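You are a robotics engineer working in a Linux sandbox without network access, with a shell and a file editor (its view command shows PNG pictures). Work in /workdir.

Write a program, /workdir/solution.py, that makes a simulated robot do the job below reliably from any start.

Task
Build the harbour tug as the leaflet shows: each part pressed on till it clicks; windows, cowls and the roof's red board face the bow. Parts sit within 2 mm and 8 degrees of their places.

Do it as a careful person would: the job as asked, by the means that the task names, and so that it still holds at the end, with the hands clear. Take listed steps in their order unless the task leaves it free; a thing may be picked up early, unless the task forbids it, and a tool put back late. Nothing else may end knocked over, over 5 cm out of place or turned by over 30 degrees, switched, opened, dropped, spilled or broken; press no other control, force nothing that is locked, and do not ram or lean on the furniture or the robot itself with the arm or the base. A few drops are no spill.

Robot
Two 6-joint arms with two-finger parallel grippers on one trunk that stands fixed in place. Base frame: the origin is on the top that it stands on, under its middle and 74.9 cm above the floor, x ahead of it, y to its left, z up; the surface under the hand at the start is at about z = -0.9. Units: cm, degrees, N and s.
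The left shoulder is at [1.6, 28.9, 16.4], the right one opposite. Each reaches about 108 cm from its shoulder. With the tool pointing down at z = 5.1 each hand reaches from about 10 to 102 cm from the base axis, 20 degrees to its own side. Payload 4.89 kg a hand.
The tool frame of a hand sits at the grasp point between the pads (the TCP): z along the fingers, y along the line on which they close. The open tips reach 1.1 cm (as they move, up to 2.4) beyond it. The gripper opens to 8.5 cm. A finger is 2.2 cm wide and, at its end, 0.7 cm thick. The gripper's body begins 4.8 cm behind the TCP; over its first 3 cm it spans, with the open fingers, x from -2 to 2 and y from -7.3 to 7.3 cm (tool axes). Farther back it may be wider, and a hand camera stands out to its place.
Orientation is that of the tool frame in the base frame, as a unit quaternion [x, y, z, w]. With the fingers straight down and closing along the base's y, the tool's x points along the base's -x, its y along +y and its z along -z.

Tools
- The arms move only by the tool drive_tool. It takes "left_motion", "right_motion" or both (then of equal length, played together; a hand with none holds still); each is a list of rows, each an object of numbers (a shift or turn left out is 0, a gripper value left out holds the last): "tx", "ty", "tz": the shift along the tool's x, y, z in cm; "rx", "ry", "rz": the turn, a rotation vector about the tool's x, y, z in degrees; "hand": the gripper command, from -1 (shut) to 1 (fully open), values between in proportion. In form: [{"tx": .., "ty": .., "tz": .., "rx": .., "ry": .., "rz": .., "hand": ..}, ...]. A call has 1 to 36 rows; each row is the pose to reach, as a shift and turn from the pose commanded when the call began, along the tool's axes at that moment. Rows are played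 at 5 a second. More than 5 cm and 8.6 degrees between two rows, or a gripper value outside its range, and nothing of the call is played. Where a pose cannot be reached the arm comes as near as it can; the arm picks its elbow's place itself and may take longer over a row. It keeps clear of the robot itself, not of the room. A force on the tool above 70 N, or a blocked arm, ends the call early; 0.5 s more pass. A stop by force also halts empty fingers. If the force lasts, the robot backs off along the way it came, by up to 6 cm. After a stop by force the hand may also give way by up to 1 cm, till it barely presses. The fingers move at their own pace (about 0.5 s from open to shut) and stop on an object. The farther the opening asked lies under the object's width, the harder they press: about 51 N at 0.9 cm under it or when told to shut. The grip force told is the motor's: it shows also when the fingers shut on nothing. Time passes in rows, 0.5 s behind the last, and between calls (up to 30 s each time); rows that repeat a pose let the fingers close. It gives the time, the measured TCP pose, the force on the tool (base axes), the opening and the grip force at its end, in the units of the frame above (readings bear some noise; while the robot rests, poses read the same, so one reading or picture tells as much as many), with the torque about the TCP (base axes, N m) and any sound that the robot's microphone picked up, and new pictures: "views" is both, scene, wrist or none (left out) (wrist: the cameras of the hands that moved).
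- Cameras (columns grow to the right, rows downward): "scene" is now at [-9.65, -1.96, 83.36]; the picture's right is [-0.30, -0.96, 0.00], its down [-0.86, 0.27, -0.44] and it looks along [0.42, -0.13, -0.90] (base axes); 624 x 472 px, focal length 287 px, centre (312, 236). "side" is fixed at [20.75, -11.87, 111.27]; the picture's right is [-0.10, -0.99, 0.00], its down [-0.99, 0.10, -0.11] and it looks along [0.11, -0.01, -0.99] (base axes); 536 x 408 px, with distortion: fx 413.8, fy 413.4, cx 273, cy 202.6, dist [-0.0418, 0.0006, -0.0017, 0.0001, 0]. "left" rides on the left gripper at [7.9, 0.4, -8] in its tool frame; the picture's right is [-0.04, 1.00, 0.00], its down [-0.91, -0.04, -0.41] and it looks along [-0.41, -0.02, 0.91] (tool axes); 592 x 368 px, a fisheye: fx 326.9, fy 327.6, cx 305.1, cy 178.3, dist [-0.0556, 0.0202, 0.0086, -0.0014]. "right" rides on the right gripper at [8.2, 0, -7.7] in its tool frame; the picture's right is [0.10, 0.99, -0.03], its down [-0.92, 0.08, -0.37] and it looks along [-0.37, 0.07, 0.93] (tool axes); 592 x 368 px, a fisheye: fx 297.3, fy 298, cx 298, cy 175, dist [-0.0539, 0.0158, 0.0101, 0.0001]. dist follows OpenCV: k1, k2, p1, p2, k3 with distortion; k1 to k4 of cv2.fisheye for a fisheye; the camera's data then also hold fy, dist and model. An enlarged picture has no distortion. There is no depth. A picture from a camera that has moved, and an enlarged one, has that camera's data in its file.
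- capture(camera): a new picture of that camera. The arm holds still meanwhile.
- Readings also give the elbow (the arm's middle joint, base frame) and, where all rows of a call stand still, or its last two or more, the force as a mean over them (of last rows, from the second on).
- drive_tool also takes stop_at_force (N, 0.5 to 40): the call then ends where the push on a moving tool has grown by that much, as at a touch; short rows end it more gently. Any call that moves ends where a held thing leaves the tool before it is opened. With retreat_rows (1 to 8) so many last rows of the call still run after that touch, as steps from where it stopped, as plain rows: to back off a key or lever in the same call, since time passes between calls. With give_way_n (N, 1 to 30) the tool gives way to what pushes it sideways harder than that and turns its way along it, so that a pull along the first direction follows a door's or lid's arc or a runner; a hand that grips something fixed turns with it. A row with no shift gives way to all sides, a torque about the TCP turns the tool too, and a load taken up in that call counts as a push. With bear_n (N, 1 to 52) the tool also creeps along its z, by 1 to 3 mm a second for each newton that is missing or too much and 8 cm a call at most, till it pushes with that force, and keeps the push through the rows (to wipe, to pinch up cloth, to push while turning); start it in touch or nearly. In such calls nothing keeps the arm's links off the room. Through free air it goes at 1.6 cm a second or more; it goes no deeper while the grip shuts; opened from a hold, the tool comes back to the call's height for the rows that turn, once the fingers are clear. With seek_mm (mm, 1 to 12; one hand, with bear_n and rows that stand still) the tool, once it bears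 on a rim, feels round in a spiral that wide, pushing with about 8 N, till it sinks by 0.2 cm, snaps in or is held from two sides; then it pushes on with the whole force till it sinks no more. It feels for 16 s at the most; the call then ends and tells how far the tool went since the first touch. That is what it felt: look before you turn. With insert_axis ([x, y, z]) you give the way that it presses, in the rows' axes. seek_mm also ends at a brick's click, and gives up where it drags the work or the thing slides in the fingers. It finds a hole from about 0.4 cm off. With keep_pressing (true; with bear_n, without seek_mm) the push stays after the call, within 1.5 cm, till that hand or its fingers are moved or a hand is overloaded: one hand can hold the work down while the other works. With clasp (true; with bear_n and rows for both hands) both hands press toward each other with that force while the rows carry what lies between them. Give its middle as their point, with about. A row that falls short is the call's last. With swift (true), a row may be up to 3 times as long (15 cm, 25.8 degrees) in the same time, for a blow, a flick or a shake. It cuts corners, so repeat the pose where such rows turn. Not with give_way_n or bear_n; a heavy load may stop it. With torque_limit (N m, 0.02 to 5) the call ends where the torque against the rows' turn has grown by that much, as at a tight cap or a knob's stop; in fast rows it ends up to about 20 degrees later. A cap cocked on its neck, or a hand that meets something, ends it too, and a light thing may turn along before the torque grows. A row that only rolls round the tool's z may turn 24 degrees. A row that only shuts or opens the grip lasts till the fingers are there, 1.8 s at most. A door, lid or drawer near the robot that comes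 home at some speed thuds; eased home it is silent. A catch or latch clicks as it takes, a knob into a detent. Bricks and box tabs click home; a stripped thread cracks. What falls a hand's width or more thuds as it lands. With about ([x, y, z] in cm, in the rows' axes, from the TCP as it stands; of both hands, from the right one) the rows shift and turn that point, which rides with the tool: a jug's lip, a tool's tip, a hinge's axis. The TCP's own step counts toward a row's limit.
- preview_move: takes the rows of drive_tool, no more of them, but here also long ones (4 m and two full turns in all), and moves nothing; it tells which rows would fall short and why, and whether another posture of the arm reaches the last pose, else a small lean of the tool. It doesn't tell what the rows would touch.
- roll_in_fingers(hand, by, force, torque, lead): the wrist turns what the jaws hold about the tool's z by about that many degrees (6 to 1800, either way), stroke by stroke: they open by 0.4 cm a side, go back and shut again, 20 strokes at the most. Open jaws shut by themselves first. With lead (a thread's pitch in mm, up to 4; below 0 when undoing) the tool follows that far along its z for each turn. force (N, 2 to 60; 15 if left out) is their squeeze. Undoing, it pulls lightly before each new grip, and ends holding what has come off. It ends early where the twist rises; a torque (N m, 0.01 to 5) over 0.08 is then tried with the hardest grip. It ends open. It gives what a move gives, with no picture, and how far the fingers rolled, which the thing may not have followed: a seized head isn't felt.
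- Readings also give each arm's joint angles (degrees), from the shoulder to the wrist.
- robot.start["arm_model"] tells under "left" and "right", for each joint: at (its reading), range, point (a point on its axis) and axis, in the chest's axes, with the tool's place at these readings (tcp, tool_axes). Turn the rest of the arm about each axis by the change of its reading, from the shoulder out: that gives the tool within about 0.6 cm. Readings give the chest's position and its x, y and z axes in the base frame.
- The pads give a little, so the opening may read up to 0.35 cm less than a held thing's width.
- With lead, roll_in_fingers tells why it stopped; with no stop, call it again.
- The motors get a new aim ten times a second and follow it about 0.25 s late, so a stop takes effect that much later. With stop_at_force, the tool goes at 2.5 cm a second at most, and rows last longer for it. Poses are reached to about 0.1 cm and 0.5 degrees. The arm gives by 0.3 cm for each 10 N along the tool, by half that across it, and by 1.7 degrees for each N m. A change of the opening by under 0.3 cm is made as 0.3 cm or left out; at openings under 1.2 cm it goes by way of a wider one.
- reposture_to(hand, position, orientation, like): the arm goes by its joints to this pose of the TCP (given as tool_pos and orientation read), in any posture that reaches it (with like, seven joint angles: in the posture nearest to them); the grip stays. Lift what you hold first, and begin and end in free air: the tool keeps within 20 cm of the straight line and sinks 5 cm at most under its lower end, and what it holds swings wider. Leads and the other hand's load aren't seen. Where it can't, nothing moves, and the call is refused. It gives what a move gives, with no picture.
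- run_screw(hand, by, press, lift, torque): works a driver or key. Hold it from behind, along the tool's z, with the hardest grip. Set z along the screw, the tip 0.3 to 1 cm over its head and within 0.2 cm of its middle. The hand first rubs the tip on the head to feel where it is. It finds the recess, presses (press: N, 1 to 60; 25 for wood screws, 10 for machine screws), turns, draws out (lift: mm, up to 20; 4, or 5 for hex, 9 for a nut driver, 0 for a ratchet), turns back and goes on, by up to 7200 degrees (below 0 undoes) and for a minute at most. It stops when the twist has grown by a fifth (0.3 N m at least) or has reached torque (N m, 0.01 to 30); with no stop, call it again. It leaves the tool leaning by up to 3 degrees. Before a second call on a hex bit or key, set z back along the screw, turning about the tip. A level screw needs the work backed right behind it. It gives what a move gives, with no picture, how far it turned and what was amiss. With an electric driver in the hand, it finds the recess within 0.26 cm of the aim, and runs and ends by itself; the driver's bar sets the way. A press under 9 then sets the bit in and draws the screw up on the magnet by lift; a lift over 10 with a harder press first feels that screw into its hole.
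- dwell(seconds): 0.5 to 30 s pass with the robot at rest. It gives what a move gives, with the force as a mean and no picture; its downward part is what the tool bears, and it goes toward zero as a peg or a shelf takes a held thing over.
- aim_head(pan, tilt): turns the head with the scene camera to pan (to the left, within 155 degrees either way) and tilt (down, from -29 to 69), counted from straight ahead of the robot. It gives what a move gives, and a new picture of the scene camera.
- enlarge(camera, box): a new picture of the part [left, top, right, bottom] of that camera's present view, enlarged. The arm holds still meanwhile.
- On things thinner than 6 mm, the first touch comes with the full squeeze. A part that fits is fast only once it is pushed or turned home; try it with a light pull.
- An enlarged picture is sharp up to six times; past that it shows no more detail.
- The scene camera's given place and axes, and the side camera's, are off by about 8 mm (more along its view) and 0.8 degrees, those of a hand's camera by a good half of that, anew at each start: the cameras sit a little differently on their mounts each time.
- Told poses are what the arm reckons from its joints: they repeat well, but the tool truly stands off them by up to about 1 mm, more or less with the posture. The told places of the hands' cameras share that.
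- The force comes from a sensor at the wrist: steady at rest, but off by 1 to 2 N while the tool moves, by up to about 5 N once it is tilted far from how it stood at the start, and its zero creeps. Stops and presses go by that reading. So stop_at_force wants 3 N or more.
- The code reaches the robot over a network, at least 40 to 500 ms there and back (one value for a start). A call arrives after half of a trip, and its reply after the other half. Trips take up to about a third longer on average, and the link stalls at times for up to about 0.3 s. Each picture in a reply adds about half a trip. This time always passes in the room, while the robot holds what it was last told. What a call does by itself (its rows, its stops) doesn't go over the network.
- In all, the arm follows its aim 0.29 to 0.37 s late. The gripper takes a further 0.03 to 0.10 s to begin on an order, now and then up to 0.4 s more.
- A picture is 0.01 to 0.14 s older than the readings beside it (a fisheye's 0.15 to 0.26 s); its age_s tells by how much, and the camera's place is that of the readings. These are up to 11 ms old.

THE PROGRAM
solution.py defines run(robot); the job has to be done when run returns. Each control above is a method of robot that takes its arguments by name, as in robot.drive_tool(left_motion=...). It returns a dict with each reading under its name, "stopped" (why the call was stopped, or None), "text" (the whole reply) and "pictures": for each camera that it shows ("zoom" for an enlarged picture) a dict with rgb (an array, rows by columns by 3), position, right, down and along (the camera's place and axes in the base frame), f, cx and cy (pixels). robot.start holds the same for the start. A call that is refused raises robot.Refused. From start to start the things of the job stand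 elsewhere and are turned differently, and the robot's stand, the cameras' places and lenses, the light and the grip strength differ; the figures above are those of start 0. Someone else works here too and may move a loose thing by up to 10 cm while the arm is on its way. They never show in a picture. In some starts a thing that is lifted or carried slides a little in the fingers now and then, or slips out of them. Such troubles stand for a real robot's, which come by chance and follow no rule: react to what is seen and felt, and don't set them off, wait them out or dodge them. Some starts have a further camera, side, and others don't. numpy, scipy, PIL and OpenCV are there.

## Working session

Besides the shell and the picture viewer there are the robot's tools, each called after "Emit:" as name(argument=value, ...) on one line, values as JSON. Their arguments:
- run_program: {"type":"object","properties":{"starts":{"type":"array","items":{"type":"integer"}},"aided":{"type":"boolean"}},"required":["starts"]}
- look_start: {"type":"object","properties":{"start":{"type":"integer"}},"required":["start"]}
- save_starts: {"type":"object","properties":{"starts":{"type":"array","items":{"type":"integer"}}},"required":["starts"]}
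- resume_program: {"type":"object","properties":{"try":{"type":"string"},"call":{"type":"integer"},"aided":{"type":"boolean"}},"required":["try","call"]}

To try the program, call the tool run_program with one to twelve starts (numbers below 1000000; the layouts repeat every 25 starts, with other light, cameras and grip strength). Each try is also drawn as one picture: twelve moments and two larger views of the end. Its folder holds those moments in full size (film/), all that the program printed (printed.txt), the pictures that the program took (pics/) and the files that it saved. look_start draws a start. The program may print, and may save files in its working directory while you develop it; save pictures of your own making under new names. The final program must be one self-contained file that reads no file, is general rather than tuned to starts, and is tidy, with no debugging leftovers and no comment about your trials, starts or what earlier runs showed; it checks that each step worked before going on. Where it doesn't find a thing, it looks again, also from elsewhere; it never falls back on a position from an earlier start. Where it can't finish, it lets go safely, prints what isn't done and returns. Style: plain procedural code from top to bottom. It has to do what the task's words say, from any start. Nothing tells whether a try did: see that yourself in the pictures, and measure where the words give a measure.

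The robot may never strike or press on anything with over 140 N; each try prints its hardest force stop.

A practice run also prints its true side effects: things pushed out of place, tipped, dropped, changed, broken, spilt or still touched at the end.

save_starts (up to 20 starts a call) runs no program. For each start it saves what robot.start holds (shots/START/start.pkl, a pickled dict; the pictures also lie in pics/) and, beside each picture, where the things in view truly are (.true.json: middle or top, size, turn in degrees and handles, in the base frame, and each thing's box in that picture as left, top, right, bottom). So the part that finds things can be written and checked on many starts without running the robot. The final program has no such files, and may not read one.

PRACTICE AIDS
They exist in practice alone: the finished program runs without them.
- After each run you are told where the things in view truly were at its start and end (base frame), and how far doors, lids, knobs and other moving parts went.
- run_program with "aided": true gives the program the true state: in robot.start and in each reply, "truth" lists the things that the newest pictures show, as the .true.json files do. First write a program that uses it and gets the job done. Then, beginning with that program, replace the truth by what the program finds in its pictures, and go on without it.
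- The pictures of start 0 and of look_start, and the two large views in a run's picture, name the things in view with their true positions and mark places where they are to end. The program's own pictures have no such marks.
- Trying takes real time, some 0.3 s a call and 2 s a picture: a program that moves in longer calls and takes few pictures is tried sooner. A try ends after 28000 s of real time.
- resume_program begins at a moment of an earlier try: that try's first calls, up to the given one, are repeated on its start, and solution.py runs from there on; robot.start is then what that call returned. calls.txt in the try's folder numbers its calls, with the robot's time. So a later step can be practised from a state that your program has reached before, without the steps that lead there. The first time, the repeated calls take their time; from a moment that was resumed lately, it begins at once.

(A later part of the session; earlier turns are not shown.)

```bash
cd /workdir && cat src/j_colour.py src/k_find.py
```

```text
# ---------------------------------------------------------------- colours, and the bench

# Colours as tints, taken against the grey of the pegs: red against green, blue against green, and brightness.
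# The last two figures are how much hue and brightness scatter.
TINTS = {
    'table': (-.115, -.07, -.4, .035, .22), 'wood': (.13, -.22, -.1, .03, .22), 'plate': (-.02, .04, -.7, .025, .35),
    'deck': (.12, -.31, -.33, .03, .33), 'water': (-.14, .055, -.24, .04, .28), 'peg': (0, -.01, -.1, .025, .26),
    'black': (.01, 0, -1.15, .035, .36), 'slate': (-.035, .03, -.45, .025, .3),
    'white': (.03, -.055, .17, .03, .27), 'red': (.51, -.08, -.58, .045, .33), 'scarlet': (.55, -.12, -.6, .055, .33),
    'green': (-.195, -.2, -.88, .055, .33), 'lime': (-.41, -.3, -.65, .05, .3), 'rope': (.1, -.26, -.3, .03, .33),
    'brown': (.26, -.22, -.75, .04, .32), 'teak': (.28, -.21, -.68, .055, .32), 'glass': (.1, -.06, -1.2, .12, .36),
    'orange': (.36, -.38, -.27, .05, .3), 'amber': (.33, -.44, -.5, .045, .33),
    'yellow': (.155, -.5, -.22, .035, .3), 'brass': (.155, -.49, -.7, .04, .37)}
COLOURS = list(TINTS)
HIDDEN = len(COLOURS)
SRGB_TOE, MAP_STEP = 14., .2
MAP_POINTS = np.stack(np.meshgrid(np.arange(-30, 42, MAP_STEP), np.arange(-60, 72, MAP_STEP), [0.]), -1)[:, :, 0]


def tint(rgb, hand):
    is_clipped, rgb = rgb > 245, np.float32(1.08 * (rgb + SRGB_TOE) / (world.grey[hand] + SRGB_TOE))
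    rgb = np.where(is_clipped, rgb.max(-1, keepdims=True), rgb)
    hue = np.log(rgb[..., ::2] / rgb[..., 1:2])
    brightness = np.log(rgb.mean(-1, keepdims=True).clip(0, 1.4))
    return np.concatenate([hue / np.sqrt(1 + 2 * np.square(hue).sum(-1, keepdims=True)), brightness], -1)


def likeness(tints, colour, lenience=1):
    """How well tints match a colour, from 0 to 1. Strong colours scatter more, most of all in hue."""
    (a, b), strength = unit(colour[:2]), norm(colour[:2])
    axes = np.array([(a, b, 0), (-b, a, 0), Z]).T / (colour[3] + .06 * strength, colour[3] + .3 * strength ** 2, colour[4])
    distance = np.square((tints - np.float32(colour[:3])) @ np.float32(axes)).sum(-1)
    return 1 / (1 + np.square(distance / (8 * lenience ** 2)))


def typical_tint(tints, colour):
    """A surface's colour as these samples show it; known so, it scatters less."""
    alike = tints[likeness(tints, colour) > .3]
    if len(alike) < 200:
        return colour
    r, b, g = np.median(alike, axis=0)
    return r, b, g - .08, .016, colour[4]


def peg_grey(views):
    """The colour in which a camera shows the grey tops of the pegs."""
    tops = carry(world.hull, world.peg_model.skin[world.peg_model.normal[:, 2] > .99])
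    samples = []
    for view in views:
        at = pixels(view, tops)
        samples.append(sample(view.rgb, at[None])[0][((at > 0) & (at < len(view.rgb))).all(1)])
    return np.median(np.vstack(samples), axis=0)


def paint(image, view, points, value):
    """Fills the outline of a convex solid in a picture."""
    local = carry(inv(view.pose), points)
    if (local[:, 2] > 3).any():
        at = to_pixels(view, local[local[:, 2] > 3])
        cv2.fillConvexPoly(image, cv2.convexHull(at.clip(-3e4, 3e4).round().astype(np.int32)), value)


def disc(diameter):
    return cv2.getStructuringElement(cv2.MORPH_ELLIPSE, (int(diameter) | 1,) * 2)


def robot_mask(view):
    """The pixels of a view that the robot itself covers."""
    mask = np.zeros(view.rgb.shape[:2], np.uint8)
    for corners in carry(np.concatenate([view.tool @ finger_boxes(view.opening, view.opening), TRUNK]), CORNERS):
        paint(mask, view, corners, 1)
    for hand, q in view.joints.items():
        for middle, radius in zip(ball_middles(hand, link_frames(hand, q)), BALLS[:, 4]):
            if spot(inv(view.pose), middle)[2] > radius + 4:
                paint(mask, view, middle + radius * DIRECTIONS, 1)
    return mask


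def survey_map(views, height):
    """The tints in the views, laid on a level plane: a stack of maps with the bench's x along the columns."""
    maps = []
    for view in views:
        at = pixels(view, carry(world.bench, MAP_POINTS + height * Z))
        seen = ((at > 0) & (at < len(view.rgb) - 1)).all(-1) & (sample(robot_mask(view), at) == 0)
        tints = tint(sample(cv2.GaussianBlur(view.rgb, (0, 0), 1.5), at), view.hand)
        maps.append(np.where(seen[..., None], tints, np.nan).astype(np.float32))
    return np.array(maps)


def best_rectangle(evidence, low, high):
    """The frame and the corners of the slightly turned rectangle that holds the most evidence; low to high is surely inside."""
    best = (-np.inf,)
    core = ((np.array([low, high]) - MAP_POINTS[0, 0, :2]) / MAP_STEP).astype(int)
    for yaw in np.arange(-8, 8, .2):
        turned_map = sample(np.nan_to_num(evidence), (carry(turn(Z, yaw), MAP_POINTS) - MAP_POINTS[0, 0]) / MAP_STEP)
        sums = turned_map[core[0, 1]:core[1, 1]].sum(0).cumsum(), turned_map[:, core[0, 0]:core[1, 0]].sum(1).cumsum()
        ends = 1 + np.array([(s[:a].argmin(), b + s[b:].argmax()) for s, a, b in zip(sums, *core)]).T
        total = turned_map[ends[0, 1]:ends[1, 1], ends[0, 0]:ends[1, 0]].sum()
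        if total > best[0]:
            best = total, world.bench @ turn(Z, yaw), *(MAP_POINTS[0, 0, :2] + (ends - .5) * MAP_STEP)
    return best[1:]


def map_bench(views):
    """Finds the board, the leaflet and any other large thing on the table."""
    top = -DECK_HEIGHT * world.scale
    table, shown = top - BOARD_HEIGHT, {}
    for name, height in (('wood', top), ('table', table)):
        maps = survey_map(views, height)
        world.tints[name] = typical_tint(maps[:, ::4, ::4].reshape(-1, 3), TINTS[name])
        shown[name] = likeness(maps, (*world.tints[name][:3], .025, .3))
    points = carry(world.bench, MAP_POINTS + table * Z)
    in_open = point_gaps(points, world.hull @ world.hull_boxes[[-len(HULL_PEGS) - 1]])[..., 0] > 3
    frame, low, high = best_rectangle((np.fmin.reduce(shown['wood']) - .4) * in_open, (-4, -34), (16, 34))
    world.board = frame @ box((*low, table), (*high, top))
    bare = np.where(point_gaps(points, world.board[None])[..., 0] < .6, 1, np.fmax.reduce(shown['table']))
    frame, low, high = best_rectangle((.5 - bare) * (np.abs(MAP_POINTS[..., 0] - 24.5) < 5), (26.5, -10), (29, 10))
    leaflet = frame @ leaflet_boxes(np.array([low[0], high[1], table]), np.array([*low, table]))
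    bare[point_gaps(points, frame @ box([(*low, -9)], [(60, high[1], 0)]))[..., 0] < 3] = 1
    large = cv2.morphologyEx(np.uint8(bare < .5), cv2.MORPH_OPEN, disc(7 / MAP_STEP))
    clutter = []
    for row in range(0, len(large), 10):
        columns = np.flatnonzero(np.diff(np.r_[0, large[row:row + 10].mean(0) > .3, 0])).reshape(-1, 2)
        clutter += [box(MAP_POINTS[row, a] + table * Z, MAP_POINTS[row, b - 1] + (MAP_STEP, 10 * MAP_STEP, table + 4))
                    for a, b in columns]
    world.room.update(board=world.board[None], leaflet=leaflet, clutter=world.bench @ np.reshape(clutter, (-1, 4, 4)))


def outlined(view, scene):
    """Where outlines show on the boat's plain white tops: that is all that gives a white part away there."""
    tops = np.zeros(view.rgb.shape[:2], np.uint16)
    for number, (colour, points) in enumerate(scene):
        paint(tops, view, points, 0)
        paint(tops, view, points[points[:, 2] > points[:, 2].max() - .1], number * (colour == 'white'))
    tops[robot_mask(view) > 0] = 0
    plain = ((tops > 0) & (cv2.morphologyEx(tops, cv2.MORPH_GRADIENT, disc(1.3 * view.density + 12)) == 0))[::2, ::2]
    rise = cv2.morphologyEx(cv2.blur(view.tints[..., 2], (2, 2)), cv2.MORPH_GRADIENT, np.ones((3, 3)))
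    ridge = cv2.morphologyEx(rise, cv2.MORPH_TOPHAT, np.ones((5, 5)))
    lines = plain & (ridge > max(.016, 6 * np.median(np.r_[0, ridge[plain]])))
    return cv2.morphologyEx(np.uint8(lines), cv2.MORPH_CLOSE, disc(1.6 * view.density))


def read_colours(view):
    """Adds to a view, for each colour, how much each pixel speaks for a loose part of that colour."""
    scene = [('plate', corners) for corners in carry(PLATES, CORNERS)] + [('wood', carry(world.board, CORNERS))]
    scene += [(colour, carry(world.hull, points)) for colour, points in world.hull_model.solids]
    expected = np.zeros(view.rgb.shape[:2], np.uint8)
    flat_clutter = world.room['clutter'] @ box((-1, -1, -1), (1, 1, -.5))
    for corners in carry(np.concatenate([world.room['leaflet'], flat_clutter]), CORNERS):
        paint(expected, view, corners, HIDDEN)
    for colour, points in scene:
        paint(expected, view, points, COLOURS.index(colour))
    expected[robot_mask(view) > 0] = HIDDEN
    expected = expected[::2, ::2]
    view.tints = tint(cv2.GaussianBlur(view.rgb, (0, 0), 1)[::2, ::2], view.hand)
    view.density = view.f / view.pose[2, 3] / 2
    spread = np.ones((2 * int(.25 * view.density) + 1,) * 2, np.uint8)
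    view.strange = np.float32(expected != HIDDEN)
    for number in np.unique(expected[expected != HIDDEN]):
        colour, there = world.tints[COLOURS[number]], expected == number
        if COLOURS[number] in ('table', 'wood', 'plate'):
            colour = typical_tint(view.tints[there], colour)
        view.strange = np.minimum(view.strange, 1 - likeness(view.tints, colour) * cv2.dilate(np.uint8(there), spread))
    view.strange = np.maximum(view.strange, outlined(view, scene))
    alike = np.array([likeness(view.tints, world.tints[name], world.lenience) for name in COLOURS])
    votes = alike * (view.strange + .1 * (expected != HIDDEN)) - (1 - alike) * np.where(expected == HIDDEN, .2, .6)
    view.votes = np.pad(votes, ((0, 0), (1, 1), (1, 1)))


# ---------------------------------------------------------------- finding the parts

ALL_TURNS = pose(Rotation.from_quat(RANDOM.normal(size=(6000, 4))).as_matrix(), np.zeros(3))


def resting_poses(model, is_round):
    """The ways in which a shape can lie on a level floor, with its middle over the origin."""
    hull, centre, poses = ConvexHull(model.corners), model.skin.mean(0), []
    faces = np.unique(hull.equations.round(3), axis=0)
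    for face in faces[np.argsort(-(faces[:, :3] @ centre + faces[:, 3]))]:
        T = swing(face[:3], -Z)
        corners = carry(T, model.corners - centre)
        foot = ConvexHull(corners[corners[:, 2] < corners[:, 2].min() + .025, :2], qhull_options='QJ')
        known = any(abs(angle(T[2, :3], Z) - angle(U[2, :3], Z)) < 16 if is_round else angle(T[2, :3], U[2, :3]) < 16
                    for U in poses)
        if foot.equations[:, 2].max() < .1 * corners[:, 2].min() and not known:
            poses.append(shift(-spot(T, model.middle) * (1, 1, 0) - carry(T, model.corners)[:, 2].min() * Z) @ T)
    return np.array(poses)


def build_kit():
    """Models of the parts at the kit's scale, each with what shows of it from every direction."""
    world.kit = {}
    for kind, (solids, marks, symmetry) in KIT.items():
        model = world.kit[kind] = build_model(solids + marks, world.scale)
        colours = [COLOURS.index(solids[0][0] if colour == 'hole' else colour) for colour, _ in model.solids]
        model.colour = np.array(colours)[model.skin_solid]
        model.rests = resting_poses(model, symmetry == 0)
        weights = np.maximum(DIRECTIONS @ model.normal[:800].T, 0)
        for weight, direction in zip(weights, DIRECTIONS):
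            k = np.flatnonzero(weight)
            weight[k] *= cast(model, 200 * direction, model.skin[k] + .01 * model.normal[k]).min(1) > 1
        shares = weights.cumsum(1) / weights.sum(1, keepdims=True)
        model.shown = np.array([np.searchsorted(share, (np.arange(300) * .618034 + .001) % 1) for share in shares])
        model.shown_area = weights.mean(1) * model.area


def colour_votes(model, T, view, count):
    """For each pose, the mean vote of the pixels that the model would cover, and the area that it would show."""
    local = inv(view.pose) @ T
    side = (np.einsum('nij,ni->nj', local[:, :3, :3], -spot(local, model.middle)) @ DIRECTIONS.T).argmax(1)
    k = model.shown[side, :count]
    at = (to_pixels(view, carry(local, model.skin[k])) / 2 + 1.5).astype(int).clip(0, view.votes.shape[1] - 1)
    return view.votes[model.colour[k], at[..., 1], at[..., 0]].mean(1), model.shown_area[side]


def colour_merit(model, T, views, count=300):
    """For each pose, the area of the pictures that the model would explain."""
    return np.mean([np.multiply(*colour_votes(model, T, view, count)) for view in views], axis=0)


def floor_height(points):
    """The height of what a thing would lie on at each of the points."""
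    heights = np.full(len(points), world.board[2, 3] - BOARD_HEIGHT / 2)
    built = [seat.pose @ part_boxes(seat.kind) for seat in world.seats if seat.filled]
    boxes = np.concatenate([world.board[None], world.hull @ np.concatenate([world.hull_boxes, *built])])
    boxes = near_boxes(points, 99 * Z, boxes) if len(points) else boxes
    tops = boxes[:, 2, 3] + np.abs(boxes[:, 2, :3]).sum(1)
    for into, top in zip(inv(boxes), tops):
        over = np.abs(carry(into, points * (1, 1, 0) + (top - .05) * Z)).max(1) < 1
        heights[over] = np.maximum(heights[over], top)
    return heights


def on_level(view, at, heights):
    """The points at given heights that show at given pixels."""
    rays = np.c_[(at - view.centre) / view.f, np.ones(len(at))] @ view.pose[:3, :3].T
    return view.pose[:3, 3] + rays * ((heights - view.pose[2, 3]) / rays[:, 2])[..., None]


def first_guesses(kind, views, target, radius):
    """Poses, far enough apart, in which a part of this kind would explain something in the views."""
    model, view = world.kit[kind], views[0]
    size = np.ptp(model.corners, axis=0).min()
    step = max(round(.2 * size * view.density), 1)
    votes = cv2.blur(view.votes[np.unique(model.colour), 1:-1, 1:-1].max(0), (step + 1, step + 1))[::step, ::step]
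    at = 2. * step * np.argwhere(cv2.morphologyEx(votes, cv2.MORPH_CLOSE, np.ones((5, 5))) > .35)[:, ::-1]
    floors = floor_height(on_level(view, at, world.hull[2, 3] - 3))
    for level in world.hull[2, 3] + np.array([1, 3.7, 7.4]):
        under = floor_height(on_level(view, at, level))
        floors = np.where(np.abs(under + 1 - level) < 1.5, under, floors)
    points = on_level(view, at, floors + 1)
    near = (apart(points, target) < radius) & (point_gaps(points, world.room['bench']).min(1) > .5)
    near &= (points[:, 0] > -5) & (carry(inv(world.bench), points)[:, 1] < 65)
    at, floors = at[near], floors[near]
    if len(at) == 0:
        return []
    poses, votes = [], []
    for rest, yaw in product(model.rests, range(0, 360, 10 if model.radius > 3.5 else 20)):
        height = spot(rest, model.middle)[2]
        T = shift(on_level(view, at, floors + height) - height * Z) @ (turn(Z, yaw) @ rest)
        vote = np.multiply(*colour_votes(model, T, view, 20))
        best = np.argsort(-vote)[:100]
        poses.append(T[best])
        votes.append(vote[best])
    T = np.concatenate(poses)[np.argsort(-np.concatenate(votes))[:3000]]
    if len(views) > 1:
        rays = unit(spot(T[:800], model.middle) - view.pose[:3, 3])
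        T = np.concatenate([shift(depth * rays) @ T[:800] for depth in (-1, -.5, 0, .5, 1)])
    merit, guesses = colour_merit(model, T, views, 60), []
    while len(guesses) < 6 and merit.max() > .15 * model.shown_area.mean():
        guesses.append(T[merit.argmax()])
        merit[norm(spot(T, model.middle) - spot(guesses[-1], model.middle), axis=1) < size] = 0
    return guesses


def fit_colours(model, T, views, slack):
    """Moves a model to where it best explains the colours in the views."""
    for scale in (1, .7, .5, .3):
        steps = RANDOM.normal(size=(120, 6)) * slack * scale
        steps[0] = 0
        merit = colour_merit(model, nudge(steps, spot(T, model.middle)) @ T, views, 160)
        T = nudge(steps[np.argsort(-merit)[:8]].mean(0), spot(T, model.middle)) @ T
    return T


def judge(kind, T, support, views):
    """A sighting of a part: how well colours and edges bear it out, and how much of the pictures it explains."""
    votes, areas = np.array([colour_votes(world.kit[kind], T[None], view, 300) for view in views])[..., 0].T
    return Record(kind=kind, pose=T, middle=spot(T, world.kit[kind].middle), support=support, votes=votes.mean(),
                  belief=max(votes.mean(), 0) * support, merit=(votes * areas).mean() * support ** 3)


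def turned_from(kind, T, U):
    """By how much poses of a part differ in their turn, leaving out turns that make no difference."""
    round_axis = angle(T[..., :3, 0], U[:3, 0])
    round_axis = (0, round_axis, np.minimum(round_axis, 180 - round_axis))[KIT[kind][2]]
    return np.maximum(angle(T[..., :3, 2], U[:3, 2]), round_axis)


def is_on_seat(part, seat):
    home = world.hull @ seat.pose
    return norm((part.pose - home)[:3, 3]) < .45 and turned_from(seat.kind, part.pose, home) < 10


def rest_angles(kind, T):
    """By how much a part leans from each of its ways of lying."""
    ups = world.kit[kind].rests[:, 2, :3]
    return angle(ups, T[2, :3]) if KIT[kind][2] else np.abs(angle(ups, Z) - angle(T[2, :3], Z))


def fit_from(kind, poses, views, slack, count):
    """Fits of a part that begin at those of the given poses that suit the colours best."""
    model, sightings, cover = world.kit[kind], [], box_cover(PLATES)
    merit = colour_merit(model, poses, views, 120)
    least = max(.4 * merit.max(), 0)
    for _ in range(count):
        if merit.max() <= least:
            break
        T = poses[merit.argmax()]
        merit[turned_from(kind, poses, T) < 22] = 0
        merit[angle(poses[:, 2, :3], T[2, :3]) < 30] *= .85
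        T, support = fit_edges(model, fit_colours(model, T, views, slack), views, np.maximum(slack, .04), (.35,), cover)
        if support > .45:
            sightings.append(judge(kind, *fit_edges(model, T, views, np.maximum(slack, .04), (.18,), cover), views))
    return sightings


def fit_part(kind, T, views):
    """The best fit of a part near a rough pose: at rest on a level floor or, failing that, leaning on something."""
    model, is_close = world.kit[kind], len(views) > 1
    level, free = np.array((.15, .15, .1, .02, .02, .1)), np.array((.2, .2, .3, .12, .12, .12))

    def worth(sighting):
        corners = carry(sighting.pose, model.corners)
        gap = (corners[:, 2] - floor_height(corners)).min()
        return sighting.merit * np.clip(1.2 - abs(gap), .6, 1) * (1 if rest_angles(kind, sighting.pose).min() < 6 else .85)

    best = judge(kind, fit_colours(model, T, views, free if is_close else level), .01, views)
    rests = np.concatenate(turn(Z, np.arange(0, 360, 6))[:, None] @ model.rests)
    floors = np.unique(floor_height(best.middle + CORNERS).round(2))
    rests = np.concatenate([shift((*best.middle[:2], floor)) @ rests for floor in floors])
    best = max([best] + fit_from(kind, rests, views, level, 7 if is_close else 3), key=worth)
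    for turns in np.split(ALL_TURNS, 3) * is_close:
        if best.votes > .3 and best.support < .75:
            turns = shift(best.middle - spot(turns, model.middle) + .3 * RANDOM.normal(size=(len(turns), 3))) @ turns
            best = max([best] + fit_from(kind, turns, views, free, 8), key=worth)
        if .3 < best.support:
            ways = best.pose @ turn(Z, np.arange(0, 360, 90 if KIT[kind][2] == 1 else 360))
            fits = [fit_edges(model, way, views, free, (.25, .15), box_cover(PLATES)) for way in ways]
            best = max([best] + [judge(kind, *fit, views) for fit in fits], key=worth)
        if best.support < .4:
            break
    return best


def window_match(T, views):
    """For each of four ways round, how well the dark patches on the wheelhouse's walls match its windows."""
    pattern, dark = np.array([(1, 1, 1), (1, 1, -1), (-1, -1, -1), (-1, 1, 1)]), np.zeros((4, 3))
    patches = np.array([[(2.14, y + dy, z + dz) for dy, dz in product(np.linspace(-.25, .25, 5), repeat=2)]
                        for z, y in product((.7, 1.75), (-1.3, 0, 1.3))]) * world.scale
    for view, k in product(views, range(4)):
        wall = T @ turn(Z, 90 * k)
        facing = wall[:3, 0] @ unit(view.pose[:3, 3] - spot(wall, patches[1, 0]))
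        if facing > .25:
            below, pane = np.log(sample(view.rgb, pixels(view, carry(wall, patches)))[..., 0].mean(1) + 3).reshape(2, 3)
            dark[k] += (facing - .2) * np.clip((below - pane - .06) / .12, -1, 1)
    return np.array([(np.roll(pattern, k, 0) * dark).sum() for k in range(4)])


def claim(part, views):
    """Takes the pixels that a part covers out of the votes."""
    for view in views:
        mask = np.zeros(view.rgb.shape[:2], np.uint8)
        for _, points in world.kit[part.kind].solids:
            paint(mask, view, carry(part.pose, points), 1)
        mask = np.pad(cv2.dilate(mask[::2, ::2], np.ones((3, 3))), 1) > 0
        view.votes[:, mask] = np.minimum(view.votes[:, mask] / 3, 0)


def seated_part(views, target, radius):
    """A list with the next part in it, if close views show its edges where it would stand on its peg."""
    seat = next(seat for seat in world.seats if not seat.filled)
    T = shift(.15 * Z) @ world.hull @ seat.pose
    if len(views) == 1 or apart(T[:3, 3], target) > radius:
        return []
    T, support = fit_edges(world.kit[seat.kind], T, views, (.1, .1, .15, .05, .05, .03), (.3, .18), boat_cover())
    part = judge(seat.kind, T, support, views)
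    return [part] if support > .5 and part.votes > 0 and is_on_seat(part, seat) else []


def recognise(views, target, radius):
    """The loose parts that the views show near a target, and hints of more: their colours, without their edges.

    The sighting that explains most goes first.
    """
    kinds = sorted({seat.kind for seat in world.seats if not seat.filled})
    found = seated_part(views, target, radius)
    for part in found:
        claim(part, views)
    for _ in range(2):
        guesses = [Record(kind=kind, pose=T, support=None) for kind in kinds for T in first_guesses(kind, views, target, radius)]
        hints = []
        while guesses:
            sightings = [judge(guess.kind, guess.pose, guess.support or 1.1, views) for guess in guesses]
            k = np.argmax([sighting.merit for sighting in sightings])
            guess, best = guesses.pop(k), sightings[k]
            if guess.support is None and best.votes > .15:
                guesses.append(fit_part(guess.kind, guess.pose, views))
            elif guess.support and best.votes > .25 and best.support > .45:
                found.append(best)
                claim(best, views)
            elif best.votes > .25:
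                model = world.kit[best.kind]
                around = shift(spot(turn(Z, np.arange(0, 360, 45)), 1.5 * model.radius * X)) @ best.pose
                best.votes -= np.maximum(colour_votes(model, around, views[0], 100)[0], 0).mean() * 2
                hints.append(best)
    return found, hints
```

```bash
cd /workdir && cat src/[a-z]_*.py > solution.py && python -m py_compile solution.py && (python -m pyflakes solution.py 2>&1 | head); cp solution.py keep/final_b.py; grep -n "open(\|truth\|import os\|pickle" solution.py | head; wc -l solution.py; tail -3 runs/053_start179/calls.txt; grep -c "snap" runs/053_start179/calls.txt
```

```text
python3.13: No module named pyflakes
737:    def is_open(route, room):
744:        if is_open(route, 2):
749:        if is_open([trees[0][-1][-1], q], 1):
762:            if is_open([tree[-1][-1], mate[-1]], room):
765:                    if is_open([route[k - 1], route[k + 1]], room):
2413 solution.py
863 1803.8 s enlarge
864 1809.2 s drive_tool
865 1815.2 s drive_tool
0
```

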